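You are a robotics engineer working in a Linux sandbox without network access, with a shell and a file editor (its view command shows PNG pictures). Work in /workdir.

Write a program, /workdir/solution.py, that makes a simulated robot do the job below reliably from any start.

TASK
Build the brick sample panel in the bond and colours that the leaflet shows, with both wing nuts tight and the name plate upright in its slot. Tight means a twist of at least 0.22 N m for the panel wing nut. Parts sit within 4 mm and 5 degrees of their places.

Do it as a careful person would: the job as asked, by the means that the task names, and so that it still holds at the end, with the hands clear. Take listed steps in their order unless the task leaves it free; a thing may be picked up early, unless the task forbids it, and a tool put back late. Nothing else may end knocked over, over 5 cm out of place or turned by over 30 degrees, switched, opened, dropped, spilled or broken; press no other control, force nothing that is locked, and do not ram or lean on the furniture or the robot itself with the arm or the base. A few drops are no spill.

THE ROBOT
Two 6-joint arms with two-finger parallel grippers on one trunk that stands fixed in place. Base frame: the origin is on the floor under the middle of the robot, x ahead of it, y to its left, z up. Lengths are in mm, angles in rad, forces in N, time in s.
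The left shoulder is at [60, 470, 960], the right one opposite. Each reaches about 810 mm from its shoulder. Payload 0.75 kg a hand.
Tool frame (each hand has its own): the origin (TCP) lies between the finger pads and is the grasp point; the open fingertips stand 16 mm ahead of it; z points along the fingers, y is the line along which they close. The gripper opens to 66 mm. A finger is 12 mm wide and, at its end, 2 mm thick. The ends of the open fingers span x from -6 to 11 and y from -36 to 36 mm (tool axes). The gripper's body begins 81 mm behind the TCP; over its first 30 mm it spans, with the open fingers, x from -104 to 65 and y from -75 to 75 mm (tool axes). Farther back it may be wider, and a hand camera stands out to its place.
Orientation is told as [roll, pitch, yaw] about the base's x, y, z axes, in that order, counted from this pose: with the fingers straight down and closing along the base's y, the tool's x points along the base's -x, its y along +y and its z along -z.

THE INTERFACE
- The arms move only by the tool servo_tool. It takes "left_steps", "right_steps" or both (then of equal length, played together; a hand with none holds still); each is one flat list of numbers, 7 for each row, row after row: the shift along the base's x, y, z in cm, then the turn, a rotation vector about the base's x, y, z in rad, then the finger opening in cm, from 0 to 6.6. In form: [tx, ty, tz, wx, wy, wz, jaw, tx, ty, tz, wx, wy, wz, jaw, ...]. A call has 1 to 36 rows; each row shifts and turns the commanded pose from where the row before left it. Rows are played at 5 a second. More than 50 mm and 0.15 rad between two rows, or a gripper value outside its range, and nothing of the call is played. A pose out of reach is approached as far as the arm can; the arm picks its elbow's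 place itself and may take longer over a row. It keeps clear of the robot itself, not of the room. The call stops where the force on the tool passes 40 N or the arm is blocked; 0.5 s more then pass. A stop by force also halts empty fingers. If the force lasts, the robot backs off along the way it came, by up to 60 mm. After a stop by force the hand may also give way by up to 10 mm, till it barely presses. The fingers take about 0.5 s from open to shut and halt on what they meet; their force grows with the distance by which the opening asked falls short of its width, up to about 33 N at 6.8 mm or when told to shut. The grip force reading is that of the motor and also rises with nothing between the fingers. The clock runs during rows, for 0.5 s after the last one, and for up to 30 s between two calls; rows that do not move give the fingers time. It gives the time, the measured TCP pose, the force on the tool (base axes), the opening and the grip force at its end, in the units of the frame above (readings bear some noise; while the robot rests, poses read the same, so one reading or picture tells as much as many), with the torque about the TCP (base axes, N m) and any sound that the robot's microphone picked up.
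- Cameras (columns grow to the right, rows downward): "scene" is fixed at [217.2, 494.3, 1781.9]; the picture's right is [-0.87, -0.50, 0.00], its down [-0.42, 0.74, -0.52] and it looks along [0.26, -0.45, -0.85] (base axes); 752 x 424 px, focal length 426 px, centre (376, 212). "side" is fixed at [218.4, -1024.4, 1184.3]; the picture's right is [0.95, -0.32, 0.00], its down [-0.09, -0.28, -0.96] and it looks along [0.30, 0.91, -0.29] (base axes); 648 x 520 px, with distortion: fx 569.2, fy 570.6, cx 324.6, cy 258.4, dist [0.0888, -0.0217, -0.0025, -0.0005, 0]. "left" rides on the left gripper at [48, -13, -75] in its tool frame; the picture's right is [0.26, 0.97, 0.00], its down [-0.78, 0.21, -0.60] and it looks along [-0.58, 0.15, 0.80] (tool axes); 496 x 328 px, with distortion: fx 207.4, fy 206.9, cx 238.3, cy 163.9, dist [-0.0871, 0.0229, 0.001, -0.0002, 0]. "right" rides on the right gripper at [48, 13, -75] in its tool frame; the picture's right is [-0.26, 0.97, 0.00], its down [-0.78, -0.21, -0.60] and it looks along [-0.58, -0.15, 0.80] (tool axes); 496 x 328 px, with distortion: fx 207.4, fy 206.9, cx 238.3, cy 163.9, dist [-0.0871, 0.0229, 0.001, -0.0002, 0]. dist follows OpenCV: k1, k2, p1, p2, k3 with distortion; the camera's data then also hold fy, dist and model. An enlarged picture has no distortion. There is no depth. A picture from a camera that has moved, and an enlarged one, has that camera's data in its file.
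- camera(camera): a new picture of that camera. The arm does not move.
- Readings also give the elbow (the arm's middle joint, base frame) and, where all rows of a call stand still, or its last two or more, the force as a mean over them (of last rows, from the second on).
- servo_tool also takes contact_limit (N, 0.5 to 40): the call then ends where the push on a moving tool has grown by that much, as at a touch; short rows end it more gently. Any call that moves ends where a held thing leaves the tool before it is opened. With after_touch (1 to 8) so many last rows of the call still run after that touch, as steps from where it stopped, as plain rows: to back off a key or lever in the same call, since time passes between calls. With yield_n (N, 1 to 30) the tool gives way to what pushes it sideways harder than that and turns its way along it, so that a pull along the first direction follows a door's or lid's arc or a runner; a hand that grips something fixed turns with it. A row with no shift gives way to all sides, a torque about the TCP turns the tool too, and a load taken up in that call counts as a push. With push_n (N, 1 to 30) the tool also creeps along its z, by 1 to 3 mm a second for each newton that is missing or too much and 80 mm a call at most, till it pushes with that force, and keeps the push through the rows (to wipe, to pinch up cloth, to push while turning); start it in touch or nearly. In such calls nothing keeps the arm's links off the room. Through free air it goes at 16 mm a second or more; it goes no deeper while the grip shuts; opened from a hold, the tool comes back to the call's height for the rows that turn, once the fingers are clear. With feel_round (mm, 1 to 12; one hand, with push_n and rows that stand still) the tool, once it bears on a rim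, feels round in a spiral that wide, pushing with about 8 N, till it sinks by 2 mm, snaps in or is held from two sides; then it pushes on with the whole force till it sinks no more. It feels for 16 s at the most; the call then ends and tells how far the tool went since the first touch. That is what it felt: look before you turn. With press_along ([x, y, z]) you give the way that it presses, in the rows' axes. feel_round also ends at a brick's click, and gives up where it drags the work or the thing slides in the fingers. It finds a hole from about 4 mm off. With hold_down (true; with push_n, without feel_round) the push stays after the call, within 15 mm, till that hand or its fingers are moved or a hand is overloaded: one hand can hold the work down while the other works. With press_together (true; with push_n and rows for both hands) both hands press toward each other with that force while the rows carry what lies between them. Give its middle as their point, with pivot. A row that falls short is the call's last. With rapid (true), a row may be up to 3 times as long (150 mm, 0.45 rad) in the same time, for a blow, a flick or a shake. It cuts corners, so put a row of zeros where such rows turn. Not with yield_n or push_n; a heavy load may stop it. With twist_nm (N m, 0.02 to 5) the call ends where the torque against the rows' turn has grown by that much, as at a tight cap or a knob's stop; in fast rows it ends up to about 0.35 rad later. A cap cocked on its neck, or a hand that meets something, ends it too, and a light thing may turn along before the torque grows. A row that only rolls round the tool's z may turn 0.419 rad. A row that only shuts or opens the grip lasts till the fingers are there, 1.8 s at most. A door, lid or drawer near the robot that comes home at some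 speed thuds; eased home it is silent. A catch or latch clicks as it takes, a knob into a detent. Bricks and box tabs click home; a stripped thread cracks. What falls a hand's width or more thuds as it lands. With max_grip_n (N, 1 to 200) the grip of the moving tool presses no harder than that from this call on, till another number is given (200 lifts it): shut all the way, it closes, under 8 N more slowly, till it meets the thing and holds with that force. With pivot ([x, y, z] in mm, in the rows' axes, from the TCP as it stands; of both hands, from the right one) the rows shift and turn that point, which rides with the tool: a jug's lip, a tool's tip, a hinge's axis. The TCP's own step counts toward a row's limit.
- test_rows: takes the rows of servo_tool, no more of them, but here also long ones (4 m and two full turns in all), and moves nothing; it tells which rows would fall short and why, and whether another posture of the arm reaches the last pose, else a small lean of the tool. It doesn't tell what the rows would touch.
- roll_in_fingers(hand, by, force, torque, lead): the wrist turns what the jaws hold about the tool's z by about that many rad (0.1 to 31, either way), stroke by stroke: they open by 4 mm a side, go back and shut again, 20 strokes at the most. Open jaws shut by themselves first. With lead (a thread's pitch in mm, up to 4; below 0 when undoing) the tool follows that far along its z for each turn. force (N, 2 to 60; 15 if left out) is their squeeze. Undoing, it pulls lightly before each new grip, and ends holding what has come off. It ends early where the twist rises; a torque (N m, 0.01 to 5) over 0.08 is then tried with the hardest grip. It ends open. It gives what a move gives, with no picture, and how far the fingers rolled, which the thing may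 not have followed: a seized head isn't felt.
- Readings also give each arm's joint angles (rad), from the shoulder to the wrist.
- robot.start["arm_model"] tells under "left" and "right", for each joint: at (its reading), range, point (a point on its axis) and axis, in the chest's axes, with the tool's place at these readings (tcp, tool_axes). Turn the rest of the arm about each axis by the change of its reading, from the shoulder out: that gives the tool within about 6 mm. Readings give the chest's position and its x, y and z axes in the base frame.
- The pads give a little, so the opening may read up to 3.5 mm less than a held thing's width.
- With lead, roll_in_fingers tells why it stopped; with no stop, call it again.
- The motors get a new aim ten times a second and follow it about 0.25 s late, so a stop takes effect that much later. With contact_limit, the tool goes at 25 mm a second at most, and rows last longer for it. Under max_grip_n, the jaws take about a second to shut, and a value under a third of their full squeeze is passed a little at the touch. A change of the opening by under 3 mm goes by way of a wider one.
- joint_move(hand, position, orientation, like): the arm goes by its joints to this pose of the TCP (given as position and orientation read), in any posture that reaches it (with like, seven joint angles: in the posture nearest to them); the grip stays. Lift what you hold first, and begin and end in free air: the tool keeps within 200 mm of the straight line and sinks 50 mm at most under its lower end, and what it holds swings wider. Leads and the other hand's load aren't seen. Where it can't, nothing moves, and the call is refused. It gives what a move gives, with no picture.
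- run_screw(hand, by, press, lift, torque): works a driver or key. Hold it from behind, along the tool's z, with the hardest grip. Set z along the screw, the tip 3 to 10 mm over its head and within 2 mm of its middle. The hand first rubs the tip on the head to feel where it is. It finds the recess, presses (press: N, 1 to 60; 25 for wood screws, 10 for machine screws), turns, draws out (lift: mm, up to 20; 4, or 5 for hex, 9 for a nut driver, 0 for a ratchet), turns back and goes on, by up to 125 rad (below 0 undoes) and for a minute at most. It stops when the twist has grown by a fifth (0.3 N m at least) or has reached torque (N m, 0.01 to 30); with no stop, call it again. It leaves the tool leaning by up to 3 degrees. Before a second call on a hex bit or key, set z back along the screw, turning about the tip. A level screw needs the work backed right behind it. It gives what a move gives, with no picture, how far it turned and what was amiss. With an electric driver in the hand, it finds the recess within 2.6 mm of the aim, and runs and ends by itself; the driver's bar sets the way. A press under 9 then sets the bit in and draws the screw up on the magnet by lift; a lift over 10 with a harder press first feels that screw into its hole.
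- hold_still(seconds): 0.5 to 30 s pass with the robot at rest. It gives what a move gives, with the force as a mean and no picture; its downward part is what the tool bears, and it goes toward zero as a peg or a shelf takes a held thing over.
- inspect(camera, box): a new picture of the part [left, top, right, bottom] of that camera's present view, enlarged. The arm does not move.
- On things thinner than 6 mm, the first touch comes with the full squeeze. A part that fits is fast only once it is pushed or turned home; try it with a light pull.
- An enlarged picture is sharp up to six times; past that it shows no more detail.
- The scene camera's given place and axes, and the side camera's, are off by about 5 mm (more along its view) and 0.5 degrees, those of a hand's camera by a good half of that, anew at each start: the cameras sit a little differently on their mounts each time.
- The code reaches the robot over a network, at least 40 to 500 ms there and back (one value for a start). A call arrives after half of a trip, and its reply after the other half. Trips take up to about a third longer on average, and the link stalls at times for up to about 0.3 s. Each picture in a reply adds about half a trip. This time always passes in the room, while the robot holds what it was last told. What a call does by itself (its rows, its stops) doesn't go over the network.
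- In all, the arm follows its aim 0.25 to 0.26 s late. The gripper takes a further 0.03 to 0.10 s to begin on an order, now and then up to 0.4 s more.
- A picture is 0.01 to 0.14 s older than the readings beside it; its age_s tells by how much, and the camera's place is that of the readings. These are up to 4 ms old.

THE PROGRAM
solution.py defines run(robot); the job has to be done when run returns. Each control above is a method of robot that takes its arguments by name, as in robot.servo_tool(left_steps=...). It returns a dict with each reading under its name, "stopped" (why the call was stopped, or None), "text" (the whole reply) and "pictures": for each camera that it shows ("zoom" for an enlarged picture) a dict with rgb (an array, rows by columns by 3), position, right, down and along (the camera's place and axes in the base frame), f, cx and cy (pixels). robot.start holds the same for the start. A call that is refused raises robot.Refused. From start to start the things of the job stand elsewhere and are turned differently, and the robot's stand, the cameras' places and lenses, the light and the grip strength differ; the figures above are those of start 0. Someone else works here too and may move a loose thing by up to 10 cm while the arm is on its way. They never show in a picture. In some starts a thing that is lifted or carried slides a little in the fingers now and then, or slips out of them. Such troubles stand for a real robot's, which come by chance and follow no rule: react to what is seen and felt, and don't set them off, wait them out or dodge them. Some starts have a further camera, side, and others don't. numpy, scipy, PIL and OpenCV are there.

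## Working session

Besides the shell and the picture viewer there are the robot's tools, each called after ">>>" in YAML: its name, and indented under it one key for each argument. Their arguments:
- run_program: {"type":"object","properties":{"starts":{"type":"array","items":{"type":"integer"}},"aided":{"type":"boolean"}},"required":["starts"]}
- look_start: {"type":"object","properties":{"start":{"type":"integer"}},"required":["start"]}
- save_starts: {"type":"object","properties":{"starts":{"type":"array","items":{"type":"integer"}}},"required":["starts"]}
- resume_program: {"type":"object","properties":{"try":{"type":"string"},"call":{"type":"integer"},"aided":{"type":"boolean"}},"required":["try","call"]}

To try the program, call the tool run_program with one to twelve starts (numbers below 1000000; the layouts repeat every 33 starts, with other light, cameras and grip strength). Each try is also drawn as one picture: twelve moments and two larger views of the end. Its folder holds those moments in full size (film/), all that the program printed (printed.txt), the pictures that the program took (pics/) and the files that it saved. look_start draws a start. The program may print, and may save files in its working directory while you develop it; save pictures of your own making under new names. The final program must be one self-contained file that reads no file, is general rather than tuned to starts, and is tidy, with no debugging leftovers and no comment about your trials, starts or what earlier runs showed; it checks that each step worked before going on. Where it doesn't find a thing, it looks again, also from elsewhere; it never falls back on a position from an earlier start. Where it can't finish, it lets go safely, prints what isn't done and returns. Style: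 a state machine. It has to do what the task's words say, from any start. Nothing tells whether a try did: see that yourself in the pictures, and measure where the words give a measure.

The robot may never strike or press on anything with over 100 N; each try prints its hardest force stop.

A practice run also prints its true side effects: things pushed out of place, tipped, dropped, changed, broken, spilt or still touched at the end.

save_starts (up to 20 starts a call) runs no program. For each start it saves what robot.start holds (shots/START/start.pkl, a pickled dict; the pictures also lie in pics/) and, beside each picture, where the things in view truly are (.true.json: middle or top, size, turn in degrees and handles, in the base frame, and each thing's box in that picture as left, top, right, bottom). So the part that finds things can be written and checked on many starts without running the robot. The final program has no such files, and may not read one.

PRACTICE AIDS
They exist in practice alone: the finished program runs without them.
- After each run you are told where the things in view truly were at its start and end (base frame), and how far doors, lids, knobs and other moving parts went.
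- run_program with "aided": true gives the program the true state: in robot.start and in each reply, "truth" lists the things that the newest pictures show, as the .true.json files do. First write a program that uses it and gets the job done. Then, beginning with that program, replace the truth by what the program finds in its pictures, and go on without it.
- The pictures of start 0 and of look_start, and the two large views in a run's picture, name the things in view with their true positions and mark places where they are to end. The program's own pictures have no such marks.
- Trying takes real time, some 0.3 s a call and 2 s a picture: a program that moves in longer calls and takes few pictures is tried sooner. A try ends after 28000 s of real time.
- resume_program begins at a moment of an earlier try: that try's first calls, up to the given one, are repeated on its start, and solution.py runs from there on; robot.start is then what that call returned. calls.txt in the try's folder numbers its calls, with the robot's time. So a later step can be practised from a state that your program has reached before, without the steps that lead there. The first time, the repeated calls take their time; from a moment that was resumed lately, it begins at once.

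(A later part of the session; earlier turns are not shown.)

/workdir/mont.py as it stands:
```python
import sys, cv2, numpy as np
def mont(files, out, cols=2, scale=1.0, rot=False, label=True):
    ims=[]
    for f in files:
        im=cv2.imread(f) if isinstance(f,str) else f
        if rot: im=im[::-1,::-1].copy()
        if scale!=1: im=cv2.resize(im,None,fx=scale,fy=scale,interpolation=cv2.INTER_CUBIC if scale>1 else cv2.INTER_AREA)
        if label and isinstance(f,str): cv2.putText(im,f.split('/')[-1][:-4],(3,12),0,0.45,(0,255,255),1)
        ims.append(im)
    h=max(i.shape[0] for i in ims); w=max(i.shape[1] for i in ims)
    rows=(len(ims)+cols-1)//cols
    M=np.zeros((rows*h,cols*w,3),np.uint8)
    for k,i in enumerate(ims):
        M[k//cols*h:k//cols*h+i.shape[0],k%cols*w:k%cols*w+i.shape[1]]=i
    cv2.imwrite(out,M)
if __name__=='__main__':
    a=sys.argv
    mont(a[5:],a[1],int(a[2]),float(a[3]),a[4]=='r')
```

```bash
cd /workdir && grep -n -A12 "TROUBLE" runs/058_start106/log.txt | tail -75 | cut -c1-200
```

```text
208-    pick(hand,thing,grip)
209-    ~~~~^^^^^^^^^^^^^^^^^
210-  File "/workdir/src/65_handling.py", line 72, in pick
211-    if has_lost(hand): raise Trouble(f'the {thing.kind} has left the fingers')
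212-                       ^^^^^^^^^^^^^^^^^^^^^^^^^^^^^^^^^^^^^^^^^^^^^^^^^^^^^^^
--
631:#502 830s TROUBLE                                                                 ~~~~~^^
632-  File "/workdir/src/80_job.py", line 47, in fit
633-    self.step.fit()
634-    ~~~~~~~~~~~~~^^
635-  File "/workdir/src/70_slips.py", line 74, in fit
636-    hand.travel(self.at(ENTRY,-max(self.aside,3),HOVER+4)); self.part.loosen(pad_doubt(inverse(self.part.local),(2,4,2),1.5)); self.look(); dbg.true(self.part,'hover')
637-    ~~~~~~~~~~~^^^^^^^^^^^^^^^^^^^^^^^^^^^^^^^^^^^^^^^^^^^
638-  File "/workdir/src/50_hand.py", line 227, in travel
639-    if goal is None: raise Trouble(f'the {self.name} hand cannot reach a pose')
640-                     ^^^^^^^^^^^^^^^^^^^^^^^^^^^^^^^^^^^^^^^^^^^^^^^^^^^^^^^^^^
641-lib.Trouble: the left hand cannot reach a pose
642-
643-#502 830s STATE recover the full red slip 2 of course 4
--
647:#502 830s TROUBLE                                                                 ~~~~~^^
648-  File "/workdir/src/80_job.py", line 47, in fit
649-    self.step.fit()
650-    ~~~~~~~~~~~~~^^
651-  File "/workdir/src/70_slips.py", line 74, in fit
652-    hand.travel(self.at(ENTRY,-max(self.aside,3),HOVER+4)); self.part.loosen(pad_doubt(inverse(self.part.local),(2,4,2),1.5)); self.look(); dbg.true(self.part,'hover')
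653-    ~~~~~~~~~~~^^^^^^^^^^^^^^^^^^^^^^^^^^^^^^^^^^^^^^^^^^^
654-  File "/workdir/src/50_hand.py", line 227, in travel
655-    if goal is None: raise Trouble(f'the {self.name} hand cannot reach a pose')
656-                     ^^^^^^^^^^^^^^^^^^^^^^^^^^^^^^^^^^^^^^^^^^^^^^^^^^^^^^^^^^
657-lib.Trouble: the left hand cannot reach a pose
658-
659-#502 830s STATE recover the full red slip 2 of course 4
--
663:#502 830s TROUBLE                                                                 ~~~~~^^
664-  File "/workdir/src/80_job.py", line 47, in fit
665-    self.step.fit()
666-    ~~~~~~~~~~~~~^^
667-  File "/workdir/src/70_slips.py", line 74, in fit
668-    hand.travel(self.at(ENTRY,-max(self.aside,3),HOVER+4)); self.part.loosen(pad_doubt(inverse(self.part.local),(2,4,2),1.5)); self.look(); dbg.true(self.part,'hover')
669-    ~~~~~~~~~~~^^^^^^^^^^^^^^^^^^^^^^^^^^^^^^^^^^^^^^^^^^^
670-  File "/workdir/src/50_hand.py", line 227, in travel
671-    if goal is None: raise Trouble(f'the {self.name} hand cannot reach a pose')
672-                     ^^^^^^^^^^^^^^^^^^^^^^^^^^^^^^^^^^^^^^^^^^^^^^^^^^^^^^^^^^
673-lib.Trouble: the left hand cannot reach a pose
674-
675-#502 830s STATE recover the full red slip 2 of course 4
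--
679:#502 830s TROUBLE                                                                 ~~~~~^^
680-  File "/workdir/src/80_job.py", line 47, in fit
681-    self.step.fit()
682-    ~~~~~~~~~~~~~^^
683-  File "/workdir/src/70_slips.py", line 74, in fit
684-    hand.travel(self.at(ENTRY,-max(self.aside,3),HOVER+4)); self.part.loosen(pad_doubt(inverse(self.part.local),(2,4,2),1.5)); self.look(); dbg.true(self.part,'hover')
685-    ~~~~~~~~~~~^^^^^^^^^^^^^^^^^^^^^^^^^^^^^^^^^^^^^^^^^^^
686-  File "/workdir/src/50_hand.py", line 227, in travel
687-    if goal is None: raise Trouble(f'the {self.name} hand cannot reach a pose')
688-                     ^^^^^^^^^^^^^^^^^^^^^^^^^^^^^^^^^^^^^^^^^^^^^^^^^^^^^^^^^^
689-lib.Trouble: the left hand cannot reach a pose
690-
691-#502 830s STATE recover the full red slip 2 of course 4
--
695:#502 830s TROUBLE                                                                 ~~~~~^^
696-  File "/workdir/src/80_job.py", line 47, in fit
697-    self.step.fit()
698-    ~~~~~~~~~~~~~^^
699-  File "/workdir/src/70_slips.py", line 74, in fit
700-    hand.travel(self.at(ENTRY,-max(self.aside,3),HOVER+4)); self.part.loosen(pad_doubt(inverse(self.part.local),(2,4,2),1.5)); self.look(); dbg.true(self.part,'hover')
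701-    ~~~~~~~~~~~^^^^^^^^^^^^^^^^^^^^^^^^^^^^^^^^^^^^^^^^^^^
702-  File "/workdir/src/50_hand.py", line 227, in travel
703-    if goal is None: raise Trouble(f'the {self.name} hand cannot reach a pose')
704-                     ^^^^^^^^^^^^^^^^^^^^^^^^^^^^^^^^^^^^^^^^^^^^^^^^^^^^^^^^^^
705-lib.Trouble: the left hand cannot reach a pose
706-
707-#502 830s STATE give_up the full red slip 2 of course 4
```

```bash
cd /workdir && cat > lo <<'EOF'
#!/bin/bash
# lines a..b of a run's log without tracebacks
d=$(ls -d /workdir/runs/${1}* | tail -1)
grep -n "" $d/log.txt | sed -n "$2,$3p" | grep -E "^[0-9]+:(#|lib)" | grep -v TROUBLE | cut -c1-${4:-190}
EOF
chmod +x lo; sed -i 's/|TROUBLE|/|/; s/"MARK|/"/' ov; ./lo 058_start106 615 646; sed -n 1,60p src/20_shapes.py | cut -c1-220
```

```text
615:#494 816s MARK  real 1122s
616:#494 816s STATE choose the full red slip 2 of course 4
617:#494 816s STATE fetch the full red slip 2 of course 4
618:#494 816s left lean 32.0
619:#494 816s right lean 28.0
620:#494 816s pick full red left [435.6 342.5 740.0] z [0.0 -0.6 -0.8] skew 0.0
621:#496 820s look 169 left q0.76 n110 x0.6 hand[-0.5 -0.1 0.0][-0.1 0.1 -0.0]
622:#496 820s located full red [8.5]
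623:#496 820s size full red 40.07 20.39 0.76
624:#496 820s confirm 0.85 red
625:#496 820s seen full red est [436.0 342.3 768.5] yaw -3.1 tilt 0.1 | true [437 338 768] -4.0 0
626:#498 822s look 170 left q0.71 n107 x1.5 hand[0.9 0.2 0.4][0.0 -0.2 0.0]
627:#499 824s miss [0.8 1.3 0.7]
628:#500 825s shut left [436.8 356.6 791.2] q [-0.02 0.55 1.96 0.90 0.94 0.83] F [-0.1 0.4 4.6] M [0.11 0.00 -0.02] gap 19.8 32.7
629:#501 827s STATE fit the full red slip 2 of course 4
630:#501 827s lean [36.0 36.0 0.0]
641:lib.Trouble: the left hand cannot reach a pose
643:#502 830s STATE recover the full red slip 2 of course 4
644:#502 830s STATE choose the full red slip 2 of course 4
645:#502 830s STATE fit the full red slip 2 of course 4
646:#502 830s lean [36.0 36.0 0.0]
# The job and solid models of its parts and of the gripper
COURSES=(('full brown','full brown'),('half red','full buff','half red'),('full brown','full brown'),('half buff','full red','half buff'))
TABLE_Z=740.
FULL,HALF,SLIP_HEIGHT,SLIP_THICK=203.,101.5,57.,20.
RAIL_LENGTH,RAIL_WIDTH,WEB,LIP=444.6,27.,6.,3.5
ROD_Y,ROD_TOP,CHANNEL_FLOOR,FOOT_THICK=208.4,280.,14.,5.5
SLOT_X,SLOT_TOP,SLOT_WIDTH,SLOT_LENGTH,BLOCK_WIDTH,BLOCK_LENGTH=-48.,18.,5.5,102.,15.5,112.
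PLATE_LENGTH,PLATE_HEIGHT,PLATE_THICK,HOLDER_FLOOR,HOLDER_TOP=100.,46.,4.,5.,17.
HUB_RADIUS,HUB_HEIGHT,NUT_HEIGHT,WING_THICK=8.1,11.5,23.,3.9
TIP_Z,TIP_X0,TIP_X1=16.,-1.8,9.
COLOURS=dict(table=(4.75,0.12,0.2),steel=(4.97,0.02,0.04),dark=(4.3,0.02,0.02),brown=(4.5,0.25,0.21),red=(4.55,0.73,0.28),buff=(5.05,0.11,0.25),mortar=(4.95,0.03,0.06),brass=(4.7,0.21,0.8),yellow=(5.1,0.16,0.9),wood=(5.2
PAINT={name:number for number,name in enumerate(COLOURS)}
TINTS,SHADE=np.array(list(COLOURS.values())),np.array([-0.47,0.01,0.015])
MOST_PLANES=10

class Shape:
    """Convex solids that hide and block things, the edges that pictures are matched on, and balls that fill it."""
    def __init__(self): self.planes=[]; self.paints=[]; self.corners=[]; self.edges=[]; self.balls=[]
    def hull(self,corners,paint):
        planes=np.unique(ConvexHull(corners).equations.round(3),axis=0)
        self.planes.append(np.vstack([planes,np.tile(planes[:1],(MOST_PLANES-len(planes),1))]))
        self.paints.append(PAINT[paint]); self.corners+=list(corners)
        return self
    def edge(self,start,end,face1,face2,radius=0.,weight=1.,sides=(-1,-1)):
        """An edge between two faces, rounded with a radius. With equal faces it is the outline of a round bar."""
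        self.edges.append(np.r_[start,end,unit(face1),unit(face2),radius,weight,sides]); return self
    def box(self,low,high,paint,radius=0.,weights=(1,1,1),skip=()):
        """A box; weights are for its edges along x, y and z, and skip names faces (axis, 0 or 1) without edges."""
        self.hull(list(itertools.product(*zip(low,high))),paint)
        inner=np.array([low,high],float)+[[radius],[-radius]]
        for axis,i,j in itertools.product(range(3),(0,1),(0,1)):
            u,v=(axis+1)%3,(axis+2)%3
            if weights[axis] and (u,i) not in skip and (v,j) not in skip:
                ends=inner.copy(); ends[:,u],ends[:,v]=inner[i,u],inner[j,v]
                self.edge(*ends,np.eye(3)[u]*(2*i-1),np.eye(3)[v]*(2*j-1),radius,weights[axis])
        return self
    def block(self,low,high,paint): return self.box(low,high,paint,weights=(0,0,0))
    def post(self,x,y,bottom,top,radius,paint):
        self.hull([[x+radius*np.cos(a),y+radius*np.sin(a),z] for a in np.arange(8)*np.pi/4 for z in (bottom,top)],paint)
        return self.edge([x,y,bottom],[x,y,top],EZ,EZ,radius).edge([x,y,top],[x,y,bottom],EZ,EZ,radius)
    def marking(self,corners,inner,outer,weight=1.):
        """An anticlockwise outline on a face that looks up."""
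        for start,end in zip(corners,np.roll(corners,-1,0)):
            self.edge(start,end,EZ+[0,1e-3,0],EZ,0,weight,(PAINT[inner],PAINT[outer]))
        return self
    def rim(self,centre,radius,up,weight=1.):
        """The edge at one end of an upright cylinder."""
        corners=circle(centre,radius,10)
        for start,end in zip(corners,np.roll(corners,-1,0)): self.edge(start,end,up*EZ,(start+end)/2-centre,0,weight)
        return self
    def fill(self,low,high,radius):
        rows=[np.linspace(a+radius,b-radius,int(np.ceil((b-a-2*radius)/(1.3*radius)))+1) if b-a>2*radius else [(a+b)/2] for a,b in zip(low,high)]
        self.balls+=[[*centre,radius] for centre in itertools.product(*rows)]; return self
    def done(self):
        self.planes,self.paints,self.edges=np.array(self.planes,np.float32),np.array(self.paints),np.array(self.edges).reshape(-1,16)
        self.low,self.high,self.balls=np.min(self.corners,0),np.max(self.corners,0),np.array(self.balls).reshape(-1,4)
        self.middle=(self.low+self.high)/2
        self.bounds=np.array(Shape().block(self.low,self.high,'unknown').planes) if len(self.balls) else self.planes
        return self
```

```bash
cd /workdir && ./ov 058_start140 150 | grep -vE "rel \[|review|landed"
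```

```text
99:#18 97s missing {'rail': 1} ['half buff']
101:#18 97s STATE fetch the full brown slip 1 of course 1
114:lib.Trouble: the place of the full brown slip 1 of course 1 cannot be reached
116:#18 97s STATE recover the full brown slip 1 of course 1
136:#24 145s missing {} []
138:#24 145s STATE fetch the full brown slip 1 of course 1
141:#24 145s pick full brown left [355.1 382.2 740.0] z [0.0 -0.2 -1.0] skew 0.0
167:#51 190s STATE fetch the full brown slip 2 of course 1
170:#51 190s pick full brown right [449.7 -360.7 740.0] z [0.0 0.2 -1.0] skew 0.0
203:#80 229s STATE fetch the rail on course 1
204:#80 229s pick rail left [339.2 13.5 740.1] z [0.0 -0.5 -0.9] skew 0.0
248:#134 306s STATE fetch the half red slip 1 of course 2
251:#134 306s pick half red left [518.2 303.0 740.0] z [0.0 0.0 -1.0] skew 0.0
278:#157 338s STATE fetch the full buff slip 2 of course 2
281:#157 338s pick full buff right [353.0 -380.1 740.0] z [0.0 0.6 -0.8] skew 0.0
311:#184 383s STATE fetch the half red slip 3 of course 2
315:#184 383s pick half red left [708.8 182.3 739.6] z [0.4 -0.5 -0.8] skew 25.53
324:#196 403s TEXT ['stopped in row 4 (left hand): the force on the tool passed its limit at 40 N (the readings are from after the stop); the commande
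325:#198 405s TROUBLE /src/65_handling.py", line 71, in pick
333:lib.Trouble: the left hand has met something
335:#198 405s STATE recover the half red slip 3 of course 2
347:#213 433s missing {} []
349:#213 433s STATE fetch the half red slip 3 of course 2
352:#213 433s pick half red right [360.7 -2.6 740.0] z [0.0 0.0 -1.0] skew 0.0
369:    pick(hand,thing,grip)
371:  File "/workdir/src/65_handling.py", line 72, in pick
374:lib.Trouble: the half red has left the fingers
376:#221 449s STATE recover the half red slip 3 of course 2
387:#228 465s missing {} []
389:#228 465s STATE fetch the half red slip 3 of course 2
392:#229 471s pick half red right [359.3 -1.5 740.0] z [0.0 0.0 -1.0] skew 0.0
425:#254 505s STATE fetch the rail on course 2
426:#254 505s pick rail left [400.3 -6.1 740.2] z [0.0 -0.5 -0.9] skew 0.0
466:#302 569s STATE fetch the full brown slip 1 of course 3
469:#302 569s pick full brown left [475.1 350.7 739.9] z [0.0 -0.5 -0.9] skew 0.0
495:#326 605s STATE fetch the full brown slip 2 of course 3
498:#326 605s pick full brown right [401.4 -360.5 740.1] z [0.0 0.3 -0.9] skew 0.0
530:#355 646s STATE fetch the rail on course 3
531:#355 646s pick rail left [458.2 -0.7 740.1] z [0.0 -0.5 -0.9] skew 0.0
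547:    pick(hand,thing,grip)
549:  File "/workdir/src/65_handling.py", line 72, in pick
552:lib.Trouble: the rail has left the fingers
554:#363 660s STATE recover the rail on course 3
564:#370 681s missing {} []
566:#370 681s STATE fetch the rail on course 3
567:#370 681s pick rail left [457.1 -0.8 740.0] z [0.0 -0.5 -0.9] skew 0.0
607:#419 742s STATE fetch the half buff slip 1 of course 4
610:#419 742s pick half buff right [497.4 -321.6 739.5] z [0.0 0.0 -1.0] skew 0.0
624:#437 773s pick half buff left [399.3 -1.3 740.0] z [0.0 -0.5 -0.9] skew 0.0
651:#460 805s STATE fetch the full red slip 2 of course 4
654:#460 805s pick full red left [410.7 339.7 740.2] z [0.0 0.0 -1.0] skew 0.0
668:#480 836s pick full red right [399.1 -1.8 740.0] z [0.0 0.8 -0.6] skew 0.0
698:#507 874s STATE fetch the half buff slip 3 of course 4
701:#507 874s pick half buff right [596.0 -328.8 739.7] z [0.0 0.5 -0.9] skew 0.0
734:#535 911s STATE fetch the rail on course 4
735:#535 911s pick rail left [509.3 -6.8 740.7] z [0.0 -0.5 -0.9] skew 0.0
775:#586 977s STATE fetch the name plate
776:#586 977s pick plate left [638.3 322.6 745.0] z [0.0 -0.5 -0.9] skew 0.0
785:#598 1002s TEXT ['heard: thud']
786:#599 1002s TEXT ['stopped in row 2 (left hand): the held thing left the tool; the commanded pose is now the measured one']
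803:lib.Trouble: the plate is not between the fingers
805:#610 1012s STATE recover the name plate
812:#619 1033s missing {} []
814:#619 1033s STATE fetch the name plate
823:    pick_from_holder(giver,plate); spot=frame(ry(-15*DEG),(450,0,850)); shown=room_needed(giver,[spot@inverse(plate.local)],True)
825:  File "/workdir/src/74_plate.py", line 12, in pick_from_holder
827:lib.Trouble: the name plate cannot be reached
829:#619 1033s STATE recover the name plate
832:#623 1042s missing {} []
834:#623 1042s STATE fetch the name plate
843:    pick_from_holder(giver,plate); spot=frame(ry(-15*DEG),(450,0,850)); shown=room_needed(giver,[spot@inverse(plate.local)],True)
845:  File "/workdir/src/74_plate.py", line 12, in pick_from_holder
847:lib.Trouble: the name plate cannot be reached
849:#623 1042s STATE recover the name plate
852:#627 1046s missing {} []
854:#627 1046s STATE fetch the name plate
863:    pick_from_holder(giver,plate); spot=frame(ry(-15*DEG),(450,0,850)); shown=room_needed(giver,[spot@inverse(plate.local)],True)
865:  File "/workdir/src/74_plate.py", line 12, in pick_from_holder
867:lib.Trouble: the name plate cannot be reached
869:#627 1046s STATE recover the name plate
872:#631 1050s missing {} []
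874:#631 1050s STATE fetch the name plate
883:    pick_from_holder(giver,plate); spot=frame(ry(-15*DEG),(450,0,850)); shown=room_needed(giver,[spot@inverse(plate.local)],True)
885:  File "/workdir/src/74_plate.py", line 12, in pick_from_holder
887:lib.Trouble: the name plate cannot be reached
889:#631 1050s STATE give_up the name plate
890:#631 1050s STATE finish the name plate
```

```bash
cd /workdir && ./lo 058_start140 775 813 170; sed -n '592,602p' runs/058_start140/calls.txt | cut -c1-150; ./lo 058_start140 1 137 120 | grep -v " again "
```

```text
775:#586 977s STATE fetch the name plate
776:#586 977s pick plate left [638.3 322.6 745.0] z [0.0 -0.5 -0.9] skew 0.0
777:#588 983s look 203 left q0.50 n73 x0.6 hand[0.0 0.2 -0.1][0.0 -0.0 0.0]
778:#588 983s located plate [2.6]
779:#588 983s confirm 0.26 yellow
780:#588 983s seen plate est [637.4 322.3 768.1] yaw -0.3 tilt 0.7 | true [640 325 768] 0.0 0
781:#590 985s look 204 left q0.45 n77 x0.7 hand[-0.4 0.0 -0.3][0.0 0.1 -0.0]
782:#593 989s miss [-0.1 0.6 -0.2]
783:#594 990s shut left [636.4 369.9 790.6] q [0.02 1.06 0.83 0.49 1.28 1.41] F [-6.3 -0.6 2.3] M [0.09 -0.18 0.07] gap 3.0 23.9
784:#595 992s out left [637.0 369.9 810.5] q [0.02 1.02 0.83 0.48 1.31 1.43] F [3.7 -0.7 -3.2] M [0.02 -0.09 0.01] gap 3.0 23.3
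785:#598 1002s TEXT ['heard: thud']
786:#599 1002s TEXT ['stopped in row 2 (left hand): the held thing left the tool; the commanded pose is now the measured one']
787:#602 1004s look 205 left q0.48 n184 x1.2 hand[-0.4 -0.3 0.1][0.0 0.0 -0.1] plate[-0.5 -0.3 0.1][0.0 0.2 -0.1] m0.01
788:#603 1004s look 206 right q0.50 n381 x1.6 hand[0.6 0.7 -0.0][0.2 -0.1 -0.0] plate[-0.0 -0.0 -0.1][-0.0 -0.1 -0.0] m0.01
789:#604 1004s look 207 scene q0.46 n323 x3.0 plate[0.2 -0.0 0.1][-0.0 -0.0 0.0] m0.00
790:#604 1004s shown plate est [447.5 -5.5 875.4] yaw -0.2 tilt 15.3
791:#606 1007s look 208 right q0.51 n374 x1.3 hand[0.9 0.4 0.8][0.2 -0.2 -0.1] plate[-0.0 -0.1 0.1][-0.0 0.0 0.0] m0.01
792:#608 1010s miss [1.3 -1.4 -1.4]
793:#609 1010s look 209 left q0.47 n182 x0.5 hand[0.2 -0.0 0.3][-0.0 -0.0 0.0] plate[0.2 -0.1 0.3][-0.0 -0.1 -0.1] m0.01
794:#610 1012s shut right [442.2 -36.9 900.4] q [0.86 0.58 1.32 -0.01 0.81 -0.76] F [-3.9 -3.9 -1.1] M [-0.05 0.02 0.01] gap 0.0 19.0
803:lib.Trouble: the plate is not between the fingers
805:#610 1012s STATE recover the name plate
806:#613 1016s STATE survey the name plate
807:#617 1025s look 210 scene q0.45 n869 x1.5
808:#617 1025s found plate [423.7 47.5 747.7] 23.31 9.72 1
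809:#617 1025s look 211 scene q0.45 n52 x0.3
810:#619 1033s look 212 left q0.58 n367 x1.7 hand[-0.0 0.3 -0.3][0.1 0.0 -0.1]
811:#619 1033s again plate [423.8 47.5 747.7] 23.42 18.98 2
812:#619 1033s missing {} []
813:#619 1033s STATE choose the name plate
592 987.5 s servo_tool
593 989.0 s servo_tool
594 990.1 s servo_tool
595 992.1 s servo_tool
596 993.8 s servo_tool
597 997.9 s servo_tool
598 1001.5 s servo_tool
599 1002.4 s servo_tool
600 1003.3 s joint_move
601 1004.2 s joint_move
602 1004.5 s camera
1:#0 0s STATE start the full brown slip 1 of course 1
2:#0 0s look 0 left q0.75 n34 x2.1 hand[0.0 0.0 0.0][0.0 0.0 0.0]
3:#1 1s look 1 right q0.78 n34 x0.9 hand[0.0 0.0 0.0][0.0 0.0 0.0]
4:#2 2s STATE survey the full brown slip 1 of course 1
5:#6 10s look 2 scene q0.00 n34 x0.9
6:#6 10s found base [615.1 -10.1 740.0] -0.14 70.53 1
7:#6 10s found leaflet [644.9 -272.5 740.0] -2.61 8.2 1
8:#6 10s found rail [456.2 0.2 740.0] -0.7 51.77 1
9:#6 10s found rail [398.2 -5.5 740.0] 1.73 42.18 1
10:#6 10s found rail [337.7 13.5 740.0] -0.59 40.26 1
11:#6 10s found rail [507.6 -5.5 740.0] 1.38 37.02 1
12:#6 10s found full red [407.8 340.9 740.0] -1.92 29.25 1
13:#6 10s found full brown [353.4 383.3 740.0] 8.38 23.79 1
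14:#6 10s found half red [706.5 185.4 740.0] -5.97 14.34 1
15:#6 10s found half red [515.7 304.6 740.0] 0.07 14.15 1
16:#6 10s found full brown [451.8 -361.1 740.0] 3.39 13.81 1
17:#6 10s found full brown [472.3 352.4 740.0] -3.44 11.31 1
18:#6 10s found full brown [400.8 -361.5 740.0] 1.28 10.04 1
19:#6 10s found half buff [496.9 -320.9 740.0] 2.99 4.95 1
20:#6 10s found half buff [595.5 -327.3 740.0] -9.26 4.5 1
21:#6 10s found plate [635.2 325.5 740.0] -0.08 18.73 1
22:#6 10s found nut [575.6 441.7 740.0] 26.06 12.04 1
23:#6 10s found nut [579.8 -452.3 740.0] 41.02 5.61 1
24:#6 10s look 3 scene q0.66 n1181 x0.9
25:#8 33s look 4 left q0.65 n331 x2.1 hand[-2.1 -5.4 6.2][-3.1 0.4 -0.1]
26:#8 33s size full red 19.7 9.48 0.76
27:#8 33s size half red 5.08 4.07 0.59
28:#8 33s size half red 8.59 6.38 0.53
47:#10 53s look 5 left q0.73 n293 x1.2 hand[-1.7 0.7 1.1][-0.3 0.5 -0.2]
48:#10 53s size full red 5.74 5.33 0.76
49:#10 53s size half red 12.92 10.25 0.62
50:#10 53s size half red 5.36 4.96 0.67
57:#12 66s look 6 right q0.63 n396 x3.0 hand[-0.4 -9.4 -5.6][0.3 3.3 0.1]
63:#14 77s look 7 right q0.55 n367 x1.3 hand[-2.0 -0.8 1.4][-0.3 0.4 0.1]
64:#14 77s size full red 10.5 5.35 0.57
65:#14 77s size half buff 4.47 3.8 0.51
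67:#14 77s found full buff [352.0 -379.6 740.0] -3.5 16.62 2
72:#14 77s look 8 right q0.45 n43 x0.2 hand[-0.1 -0.0 0.0][0.0 0.0 -0.0]
73:#16 89s look 9 right q0.54 n434 x1.4 hand[0.6 0.3 -0.2][0.0 -0.1 0.0]
74:#16 89s size half red 5.46 5.08 0.63
75:#16 89s size half buff 5.12 0.49 0.24
76:#16 89s size half buff 3.43 1.29 0.27
78:#18 97s look 10 left q0.59 n455 x2.0 hand[-3.4 -2.8 1.1][-0.4 -0.3 -0.5]
79:#18 97s size half red 7.75 5.37 0.45
80:#18 97s size half red 3.65 3.48 0.76
81:#18 97s found leaflet [498.2 -2.9 740.0] 1.02 32.45 4
98:#18 97s look 11 left q0.60 n36 x0.1 hand[0.0 0.0 0.0][0.0 0.0 -0.0]
99:#18 97s missing {'rail': 1} ['half buff']
100:#18 97s STATE choose the full brown slip 1 of course 1
101:#18 97s STATE fetch the full brown slip 1 of course 1
102:#18 97s left lean inf
103:#18 97s right lean inf
114:lib.Trouble: the place of the full brown slip 1 of course 1 cannot be reached
116:#18 97s STATE recover the full brown slip 1 of course 1
117:#18 97s STATE survey the full brown slip 1 of course 1
118:#22 132s look 12 scene q0.59 n1008 x1.5
119:#22 132s doubtful leaflet [497.9 -4.0 740.0] 0.09
120:#22 132s size full red 30.64 14.49 0.73
121:#22 132s size half red 13.69 11.11 0.48
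122:#22 132s size half red 14.05 8.09 0.39
123:#22 132s size full buff 8.68 4.37 0.45
124:#22 132s size half buff 4.55 3.04 0.32
125:#22 132s found leaflet [643.8 -274.4 740.0] -2.78 6.47 1
126:#22 132s found rail [507.9 -7.0 740.0] 1.17 37.89 1
128:#22 132s look 13 scene q0.63 n163 x0.5
129:#24 145s look 14 right q0.54 n437 x1.3 hand[0.4 -0.4 -0.1][0.0 0.0 0.0]
130:#24 145s size half red 6.08 5.25 0.64
131:#24 145s size half buff 5.4 0.71 0.24
132:#24 145s size half buff 3.49 0.85 0.26
136:#24 145s missing {} []
137:#24 145s STATE choose the full brown slip 1 of course 1
```

```bash
cd /workdir && ./ov 058_start142 150 | grep -vE "rel \[|review|landed|STATE fetch|File|pick\(h"; ./ov 058_start135 150 | grep -vE "rel \[|review|landed|STATE fetch|File|pick\(h"
```

```text
105:#20 96s missing {} []
110:#20 96s pick full brown left [479.7 369.4 740.0] z [0.0 -0.2 -1.0] skew 0.0
139:#43 158s pick full brown right [466.4 -396.6 740.0] z [0.0 0.2 -1.0] skew 0.0
173:#71 197s pick rail left [337.6 -5.0 740.0] z [0.0 -0.5 -0.9] skew 0.0
218:#120 268s pick half red left [523.8 313.9 740.1] z [0.0 0.0 -1.0] skew 0.0
249:#142 300s pick full buff right [350.1 -374.0 740.1] z [0.0 0.6 -0.8] skew 0.0
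280:#167 342s pick half red left [720.1 245.7 739.8] z [0.5 -0.4 -0.8] skew 28.24
289:#177 359s RELOCATED 1 [21.1 28.2 8.5 -6.1 -6.2]
300:#188 380s pick half red right [354.0 0.2 740.0] z [0.0 0.0 -1.0] skew 0.0
334:#214 413s pick rail left [397.1 -16.3 739.9] z [0.0 -0.5 -0.9] skew 0.0
377:#260 476s pick full brown left [359.8 336.5 740.2] z [0.0 -0.5 -0.9] skew 0.0
406:#286 516s pick full brown right [423.2 -368.8 740.0] z [0.0 0.3 -0.9] skew 0.0
439:#312 553s pick rail left [464.7 -0.2 739.9] z [0.0 -0.5 -0.9] skew 0.0
482:#362 620s pick half buff right [517.2 -327.2 740.1] z [0.0 0.0 -1.0] skew 0.0
497:#381 653s pick half buff left [403.8 0.1 740.0] z [0.0 -0.5 -0.9] skew 0.0
527:#404 687s pick full red left [426.9 367.4 740.0] z [0.0 0.0 -1.0] skew 0.0
536:#413 705s TEXT ['stopped in row 17 (left hand): the held thing left the tool; the commanded pose is now the measured one']
548:lib.Trouble: stopped in row 17 (left hand): the held thing left the tool; the commanded pose is now the measured one
550:#415 706s STATE recover the full red slip 2 of course 4
560:#424 726s missing {} []
565:#424 726s pick full red left [473.4 173.0 740.0] z [0.0 0.0 -1.0] skew 0.0
579:#441 755s pick full red right [402.7 2.1 740.0] z [0.0 0.8 -0.6] skew 0.0
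609:#466 792s pick half buff right [606.9 -354.4 739.2] z [0.0 0.5 -0.9] skew 0.0
631:lib.Trouble: the half buff has left the fingers
633:#474 805s STATE recover the half buff slip 3 of course 4
641:#483 826s missing {} []
646:#483 826s pick half buff right [607.8 -355.7 740.0] z [0.0 0.5 -0.9] skew 0.0
680:#510 867s pick rail left [521.0 -19.3 740.5] z [0.0 -0.5 -0.9] skew 0.0
723:#559 937s pick plate left [641.3 322.6 744.6] z [0.0 -0.5 -0.9] skew 0.0
772:#605 1000s pick nut right [625.1 -448.5 739.8] z [0.5 0.0 -0.9] skew 0.0
795:#635 1047s RELOCATED 8 [-4.3 -4.4 -3.7 -3.6 -3.7 -2.8 -3.0 -3.2 -2.3 -2.3 -2.8 -3.8]
855:#686 1269s TEXT ['stopped in row 15 (right hand): the torque grew by the amount asked; the commanded pose is now the measured one']
879:#706 1302s pick nut left [603.9 451.1 739.8] z [0.7 0.0 -0.7] skew 0.0
880:#708 1306s RELOCATED 2 [5.3 -4.2 7.7 -4.6 -4.4]
963:#789 1579s TEXT ['stopped in row 8 (left hand): the torque grew by the amount asked; the commanded pose is now the measured one']
981:#804 1604s STATE finish []
84:#20 85s missing {'full brown': 1} ['half buff']
89:#20 85s pick full brown left [474.0 342.9 740.0] z [0.0 -0.2 -1.0] skew 0.0
120:#47 142s pick full brown right [474.3 -394.2 740.0] z [0.0 0.2 -1.0] skew 0.0
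153:#72 174s pick rail left [329.1 2.9 740.1] z [0.0 -0.5 -0.9] skew 0.0
197:#124 235s pick half red left [533.5 326.1 740.0] z [0.0 0.0 -1.0] skew 0.0
228:#151 269s pick full buff right [357.0 -379.4 740.0] z [0.0 0.6 -0.8] skew 0.0
259:#175 305s pick half red left [589.9 289.2 740.0] z [0.0 0.0 -1.0] skew 0.0
273:#193 332s pick half red right [345.8 -0.9 740.0] z [0.0 0.0 -1.0] skew 0.0
308:#221 363s pick rail left [394.3 -20.7 739.9] z [0.0 -0.5 -0.9] skew 0.0
352:#269 419s pick full brown left [353.1 345.2 739.9] z [0.0 -0.3 -0.9] skew 0.0
392:lib.Trouble: no full brown is found
394:#293 451s STATE recover the full brown slip 2 of course 3
414:#305 481s missing {} []
419:#305 481s pick full brown right [428.1 -365.5 740.0] z [0.0 0.3 -0.9] skew 0.0
452:#331 515s pick rail left [467.3 -7.2 739.5] z [0.0 -0.5 -0.9] skew 0.0
495:#383 575s pick half buff right [527.9 -334.4 740.0] z [0.0 0.0 -1.0] skew 0.0
509:#405 607s pick half buff left [397.3 -0.7 740.0] z [0.0 -0.5 -0.9] skew 0.0
539:#430 638s pick full red left [416.4 365.6 740.0] z [0.0 -0.6 -0.8] skew 0.0
569:#463 676s rel again [-2.8 0.2 1.3] [-0.0 -11.6 0.8] 0.72
570:#463 676s STATE mend the full red slip 2 of course 4
586:#480 695s pick half buff right [577.1 -335.0 739.7] z [0.0 0.5 -0.9] skew 0.0
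623:#512 733s pick DRAW left 45 30.0
625:#516 737s RELOCATED 1 [68.2 81.6 78.1 65.0 8.0 -13.5 -12.3 -5.4 -4.8 -7.6]
630:#516 737s pick rail left [500.5 16.8 739.8] z [0.0 -0.5 -0.9] skew 0.0
671:#566 794s pick plate left [635.1 329.4 743.9] z [0.0 -0.5 -0.9] skew 0.0
718:#610 845s pick nut right [575.8 -468.9 739.5] z [0.7 0.0 -0.7] skew 0.0
742:#642 893s RELOCATED 5 [-3.4 -3.0 -1.8 -2.3 -1.8 -1.2 -1.8 -2.0 -2.2 -1.5 -2.5 -1.5]
749:#647 905s RELOCATED 6 [-0.7 -0.5 -0.8 -0.6 0.4 0.1 3.1 1.8 -1.5 -1.9 -0.5 -1.0]
820:#704 1129s TEXT ['stopped in row 12 (right hand): the torque grew by the amount asked; the commanded pose is now the measured one']
837:#717 1150s pick nut left [623.2 430.8 740.1] z [0.7 0.0 -0.7] skew 0.0
854:lib.Trouble: the nut is not where it was
856:#720 1155s STATE recover the left wing nut
863:#728 1172s missing {} []
866:#728 1172s pick nut left [541.6 435.2 740.0] z [0.7 0.0 -0.7] skew 0.0
889:#761 1219s RELOCATED 1 [-0.1 2.3 1.5 0.2 -0.7 1.4 -0.8 -0.0 -0.8 -0.1 0.5 -1.1]
956:#817 1438s RELOCATED 6 [-1.4 -0.6 -0.1 0.2 -0.3 2.2 7.0 2.3 0.0 -0.6 -1.8 -0.5]
970:#827 1460s RELOCATED 6 [-1.3 -1.0 -0.7 -0.9 -0.5 1.1 4.3 2.6 -0.6 -0.8 -1.8 -1.0]
984:#837 1482s RELOCATED 6 [-2.4 -1.6 -0.5 -2.9 -0.4 1.7 3.3 1.4 0.4 -1.0 -2.5 -1.0]
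998:#847 1504s RELOCATED 6 [-1.3 -0.4 -0.2 -0.9 -0.0 1.8 4.9 2.3 -0.4 -0.2 -1.5 -0.9]
1011:#855 1519s TEXT ['stopped in row 7 (left hand): the torque grew by the amount asked; the commanded pose is now the measured one']
1026:#867 1536s STATE finish []
```

```bash
cd /workdir && sed -n 61,148p src/20_shapes.py | cut -c1-250; ./lo 058_start140 313 346 170
```

```text
def circle(centre,radius,count=8):
    """A polygon whose sides' middles lie about on the circle."""
    a=np.arange(count)*2*np.pi/count
    return np.array(centre)+radius/np.cos(0.85*np.pi/count)*np.column_stack([np.cos(a),np.sin(a),0*a])
def slip_shape(colour,length):
    end=length/2; shape=Shape().box([-10,4.5-end,0],[10,end-4.5,SLIP_HEIGHT],colour,1.2,(0.7,1,0.7))
    shape.box([-8.8,-end,1],[8.8,5-end,SLIP_HEIGHT-1],'mortar',1.5,(0.5,0,0.5),[(1,1)])
    shape.box([-8.8,end-5,1],[8.8,end,SLIP_HEIGHT-1],'mortar',1.5,(0.5,0,0.5),[(1,0)])
    return shape.fill([-10,-end,0],[10,end,SLIP_HEIGHT],10)
def add_channel(shape,bottom,top,lips_below):
    """A rail's web with its lips."""
    end,side=RAIL_LENGTH/2,RAIL_WIDTH/2; shape.block([-side,-end,bottom],[side,end,top],'steel')
    for k in (-1,1):
        for z,up,lip in ((top,1,LIP),(bottom,-1,LIP*lips_below)):
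            if lip: shape.hull([[k*x,y,z+up*h] for x,h in ((11,0),(side,0),(side,lip),(side-1,lip),(11,2)) for y in (-end,end)],'steel')
            shape.edge([k*side,-end,z+up*lip],[k*side,end,z+up*lip],k*EX,up*EZ)
            shape.edge([-side,k*end,z],[side,k*end,z],k*EY,up*EZ)
        for j in (-1,1): shape.edge([j*side,k*end,bottom-LIP*lips_below],[j*side,k*end,top+LIP],j*EX,k*EY)
    return shape
def rail_shape():
    shape=add_channel(Shape(),LIP,LIP+WEB,True)
    for k in (-1,1): shape.marking(circle([0,k*ROD_Y,LIP+WEB],4.5),'hole','steel',1.5)
    return shape.fill([-RAIL_WIDTH/2,-RAIL_LENGTH/2,0],[RAIL_WIDTH/2,RAIL_LENGTH/2,WEB+2*LIP],9)
def add_pocket(shape,x,bottom,top,paint,weight):
    """A block with a slot for the name plate."""
    shape.box([x-BLOCK_WIDTH/2,-BLOCK_LENGTH/2,bottom],[x+BLOCK_WIDTH/2,BLOCK_LENGTH/2,top],paint,0,(weight,)*3)
    return shape.marking(np.array([[-1,-1,0],[1,-1,0],[1,1,0],[-1,1,0]])*[SLOT_WIDTH/2,SLOT_LENGTH/2,0]+[x,0,top],'hole',paint,2*weight*(paint=='dark'))
def base_shape():
    shape=Shape().box([-60.5,-239.5,0],[29,239.5,FOOT_THICK],'dark',0,(1,1,0),[(2,0)])
    add_channel(shape,FOOT_THICK,CHANNEL_FLOOR,False); add_pocket(shape,SLOT_X,FOOT_THICK,SLOT_TOP,'dark',0.4)
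    for k in (-1,1):
        shape.post(0,k*ROD_Y,CHANNEL_FLOOR,ROD_TOP,4,'steel').marking(circle([-40.5,k*220,7],5),'steel','dark',0.6)
        shape.rim(np.array([0,k*ROD_Y,ROD_TOP]),3,1,0.5)
    return shape
def table_shape():
    """The table's top, in the frame of the panel's base."""
    return Shape().block([-325,-550,-25],[225,550,0],'table')
def leaflet_shape():
    """The leaflet's stand, with the origin in the middle of the board's lower edge."""
    half,lean,high,deep=211,114,281.5,156.5
    board=np.array([[0,half,0],[0,-half,0],[lean,-half,high],[lean,half,high]],float); front=[-high,0,lean]
    shape=Shape().hull(np.vstack([board,board+3*EX]),'paper').box([0,-half,0],[deep,half,2],'paper',0,(0.5,0.5,0),[(2,0),(0,0)])
    for start,end,side in zip(board,np.roll(board,-1,0),(-EZ,-EY,board[2]-board[1],EY)):
        shape.edge(start,end,front,side).edge(start+3*EX,end+3*EX,-np.array(front),side,0,0.2)
    return shape
def plate_shape(bottom=0):
    low,high=[-PLATE_THICK/2,-PLATE_LENGTH/2,bottom],[PLATE_THICK/2,PLATE_LENGTH/2,bottom+PLATE_HEIGHT]
    return Shape().box(low,high,'yellow',0.4,(0.5,1,1)).fill(low,high,5)
def nut_shape():
    shape=Shape().post(0,0,0,HUB_HEIGHT,HUB_RADIUS,'brass').rim(HUB_HEIGHT*EZ,HUB_RADIUS,1).rim(0*EZ,HUB_RADIUS,-1)
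    shape.marking(circle(HUB_HEIGHT*EZ,4.4),'unknown','brass',0.7)
    outline=np.array([[0,7.8,4.6],[0,20,13.7],[0,20,20],[0,17,NUT_HEIGHT],[0,11,NUT_HEIGHT],[0,6.3,12]])
    for wing in (outline,outline@rz(np.pi)):
        shape.hull(np.vstack([wing+WING_THICK/2*EX,wing-WING_THICK/2*EX]),'brass')
        for start,end,k in ((a,b,k) for a,b in zip(wing,wing[1:]) for k in (-1,1)):
            outward=np.cross(end-start,EX)*np.sign(wing[0,1])
            shape.edge(start+k*WING_THICK/2*EX,end+k*WING_THICK/2*EX,k*EX,outward)
    return shape.fill([-8,-20,0],[8,20,NUT_HEIGHT],8)
def finger_shape(k):
    """The finger on the tool's side k, with its pad at y = 0."""
    def section(z,x0,x1,inner,outer): return [[x0,k*inner,z],[x1,k*inner,z],[x1,k*outer,z],[x0,k*outer,z]]
    tip,root=section(15.4,-1.7,8.5,-0.25,0.1),section(-20,-13.3,15.5,2.9,15.7)
    middle,knuckle=section(-36,-16,20,3,27),section(-50,-16,22,3,48)
    shape=Shape().hull(tip+root,'black').hull(root+middle,'black').hull(middle+knuckle,'black').hull(knuckle+section(-75,-16,22,3,48),'black')
    faces=np.array([[-1,0,0.15],[0,-k,0],[1,0,0.15],[0,k,0.48]])
    for i in range(4): shape.edge(tip[i],root[i],faces[i],faces[(i+1)%4])
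    shape.edge(tip[0],tip[1],faces[1],EZ,0,2).edge(tip[2],tip[3],faces[3],EZ,0,2)
    for z,radius in ((14,2),(9,3),(2,4.5),(-7,6.5),(-18,9),(-32,13)):
        shape.balls+=[[3.5+x*max(0,9-0.22*z-radius),k*radius,z,radius] for x in (-1,1)]
    shape.balls+=[[3.5+x*(7-0.2*z),2*k,z,2] for z in range(-4,-50,-9) for x in (-1,1)]
    return shape.fill([-12,min(0,k*46),-70],[20,max(0,k*46),-38],15)
def gripper_shape():
    shape=Shape()
    for low,high,radius in (([-24,-76,-102],[28,76,-74],13),([-31,-56,-102],[30,56,-74],14),([-39,-38,-102],[33,38,-74],14),
            ([-104,-24,-140],[-45,24,-90],16),([-45,-32,-160],[28,32,-102],22),([-25,-30,-225],[25,30,-160],27)):
        shape.block(low,high,'black').fill(low,high,radius)
    return shape.fill([38,-22,-98],[70,22,-68],14)

@functools.lru_cache(None)
def shape_of(kind):
    """The model of a kind of thing; a slip's kind is its size and colour, as in 'full red'."""
    size,_,colour=kind.partition(' ')
    if size in ('full','half'): return slip_shape(colour,FULL if size=='full' else HALF).done()
    makers={'rail':rail_shape,'base':base_shape,'table':table_shape,'leaflet':leaflet_shape,'plate':plate_shape,'nut':nut_shape,'gripper':gripper_shape,
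        'holder':lambda:add_pocket(Shape(),0,0,HOLDER_TOP,'wood',0.7),'plate in holder':lambda:add_pocket(plate_shape(HOLDER_FLOOR),0,0,HOLDER_TOP,'wood',0.7),
        'finger -':lambda:finger_shape(-1),'finger +':lambda:finger_shape(1),
        'platform':lambda:Shape().block([-300,-700,800],[170,700,900],'black'),'limb':lambda:Shape().block([-32,-32,-20],[32,32,320],'black')}
    return makers[kind]().done()
313:#184 383s right lean 16.0
314:#184 383s skew [-32.7 21.7 13.5 43.5] -1 -0.93
315:#184 383s pick half red left [708.8 182.3 739.6] z [0.4 -0.5 -0.8] skew 25.53
316:#186 390s look 69 left q0.47 n268 x1.8 hand[-0.6 0.4 -0.9][0.0 0.2 0.0]
317:#186 390s located half red [7.5]
318:#186 390s size half red 18.1 17.36 0.69
319:#186 390s confirm 0.75 red
320:#186 390s seen half red est [708.6 182.0 768.1] yaw -6.2 tilt 0.0 | true [711 185 768] -6.0 0
321:#188 392s look 70 left q0.51 n221 x0.8 hand[-0.1 -0.0 -0.1][0.0 0.0 0.0]
322:#194 400s miss [-1.7 1.1 -2.1]
323:#195 401s shut left [708.7 230.1 792.0] q [0.26 1.17 0.65 0.49 0.83 1.57] F [-9.9 1.7 2.4] M [-0.02 -0.05 0.00] gap 19.4 24.1
324:#196 403s TEXT ['stopped in row 4 (left hand): the force on the tool passed its limit at 40 N (the readings are from after the stop); the commanded pose is now the me
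333:lib.Trouble: the left hand has met something
335:#198 405s STATE recover the half red slip 3 of course 2
336:#202 414s look 71 left q0.66 n119 x2.3 hand[-0.5 -0.3 0.4][-0.0 0.1 -0.1] half red[-0.6 2.9 9.3][0.7 1.4 0.0] m0.91
337:#203 414s look 72 scene q0.68 n278 x1.9 half red[-0.3 0.0 0.0][0.1 -0.1 -0.2] m0.19
338:#203 414s to put half red est [358.9 -0.3 801.8] yaw -0.2 tilt 1.7 | true [362 2 797] 1.0 2
339:#209 421s look 73 left q0.61 n174 x1.2 hand[-0.1 0.0 0.7][-0.1 0.1 0.1]
340:#209 421s put half red est [360.8 -2.6 768.5] yaw 0.5 tilt 0.0 | true [365 0 768] 1.0 0
341:#209 421s STATE survey the half red slip 3 of course 2
342:#213 433s look 74 scene q0.62 n1090 x2.0
343:#213 433s size full red 30.7 14.62 0.74
344:#213 433s size half red 12.38 5.71 0.37
345:#213 433s size half buff 4.67 3.51 0.34
346:#213 433s size half buff 4.62 2.86 0.37
```

```bash
cd /workdir && cat show.py; grep -n "look" runs/058_start142/log.txt | sed -n '/93[0-9]s/,/1000s/p' | cut -c1-60 | head -30; python3 show.py 058_start140 "[203,204,211,212]" 2 1.5
```

```text
"""show.py run idx cols scale [flags: e edges, b black, g gain, f flip hand pictures] [out]"""
import sys
from dev import *
from mont import mont
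a=sys.argv; fl=a[5] if len(a)>5 else ''
N=len(glob.glob(rundir(a[1])+"/shot*.pkl")); idx=range(N) if a[2]=="all" else eval(a[2]); ims=[]
for i in idx:
    c=load(a[1],i); v=c['view']; im=draw(v,c['eye'],[(shape_of(k),T) for k,T in c['scene']],float(a[4])*(1 if c['cam'] in SIDE else 496/v.size[0]),'e' in fl,min(2.5,130/v.rgb.mean()) if 'g' in fl else 1,'b' in fl)
    if c['cam'] in SIDE and c['eye'][2,1]>0.3: im=im[::-1,::-1].copy()
    cv2.putText(im,f"{i} {c['cam']} {c['tag']}",(3,14),0,0.5,(0,255,255),1); ims.append(im[:int(340*float(a[4]))] if 0 else im)
mont(ims,a[6] if len(a)>6 else 'v/a.png',int(a[3]))
710:#553 930s look 195 left q0.53 n276 x1.1 hand[-0.1 0.1 -0
711:#554 930s look 196 scene q0.44 n852 x1.5 rail[-0.1 0.3 -
716:#558 937s look 197 left q0.56 n317 x1.2 hand[-0.4 -0.6 0
717:#559 937s look 198 right q0.58 n181 x1.8 hand[0.4 -0.7 -
724:#561 943s look 199 left q0.44 n100 x1.7 hand[-1.2 0.0 -0
728:#563 945s look 200 left q0.44 n106 x1.7 hand[0.2 -0.3 0.
732:#573 963s look 201 left q0.52 n203 x1.0 hand[0.0 -0.2 0.
733:#574 963s look 202 right q0.61 n395 x2.5 hand[1.3 0.8 1.
734:#575 963s look 203 scene q0.47 n434 x1.1 plate[-0.0 -0.0
736:#577 966s look 204 right q0.60 n376 x1.4 hand[-0.5 -0.8 
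738:#583 973s look 205 left q0.48 n201 x1.9 hand[-0.2 -0.1 -
740:#587 977s look 206 left q0.61 n259 x2.1 hand[0.1 0.7 -0.
741:#588 977s look 207 right q0.55 n319 x1.5 hand[0.2 -0.0 0
745:#591 984s look 208 left q0.45 n375 x2.4 hand[0.5 0.1 0.1
746:#592 984s look 209 right q0.56 n195 x1.0 hand[0.0 0.3 0.
749:#594 986s look 210 left q0.50 n336 x1.7 hand[0.6 -0.4 0.
750:#595 986s look 211 right q0.54 n187 x0.9 hand[-0.4 0.1 0
758:#599 994s look 212 left q0.49 n300 x3.4 hand[-2.4 1.3 0.
759:#600 994s look 213 right q0.54 n160 x0.9 hand[-0.0 0.3 0
764:#604 1000s look 214 left q0.48 n358 x3.3 hand[-0.1 -0.4 
```

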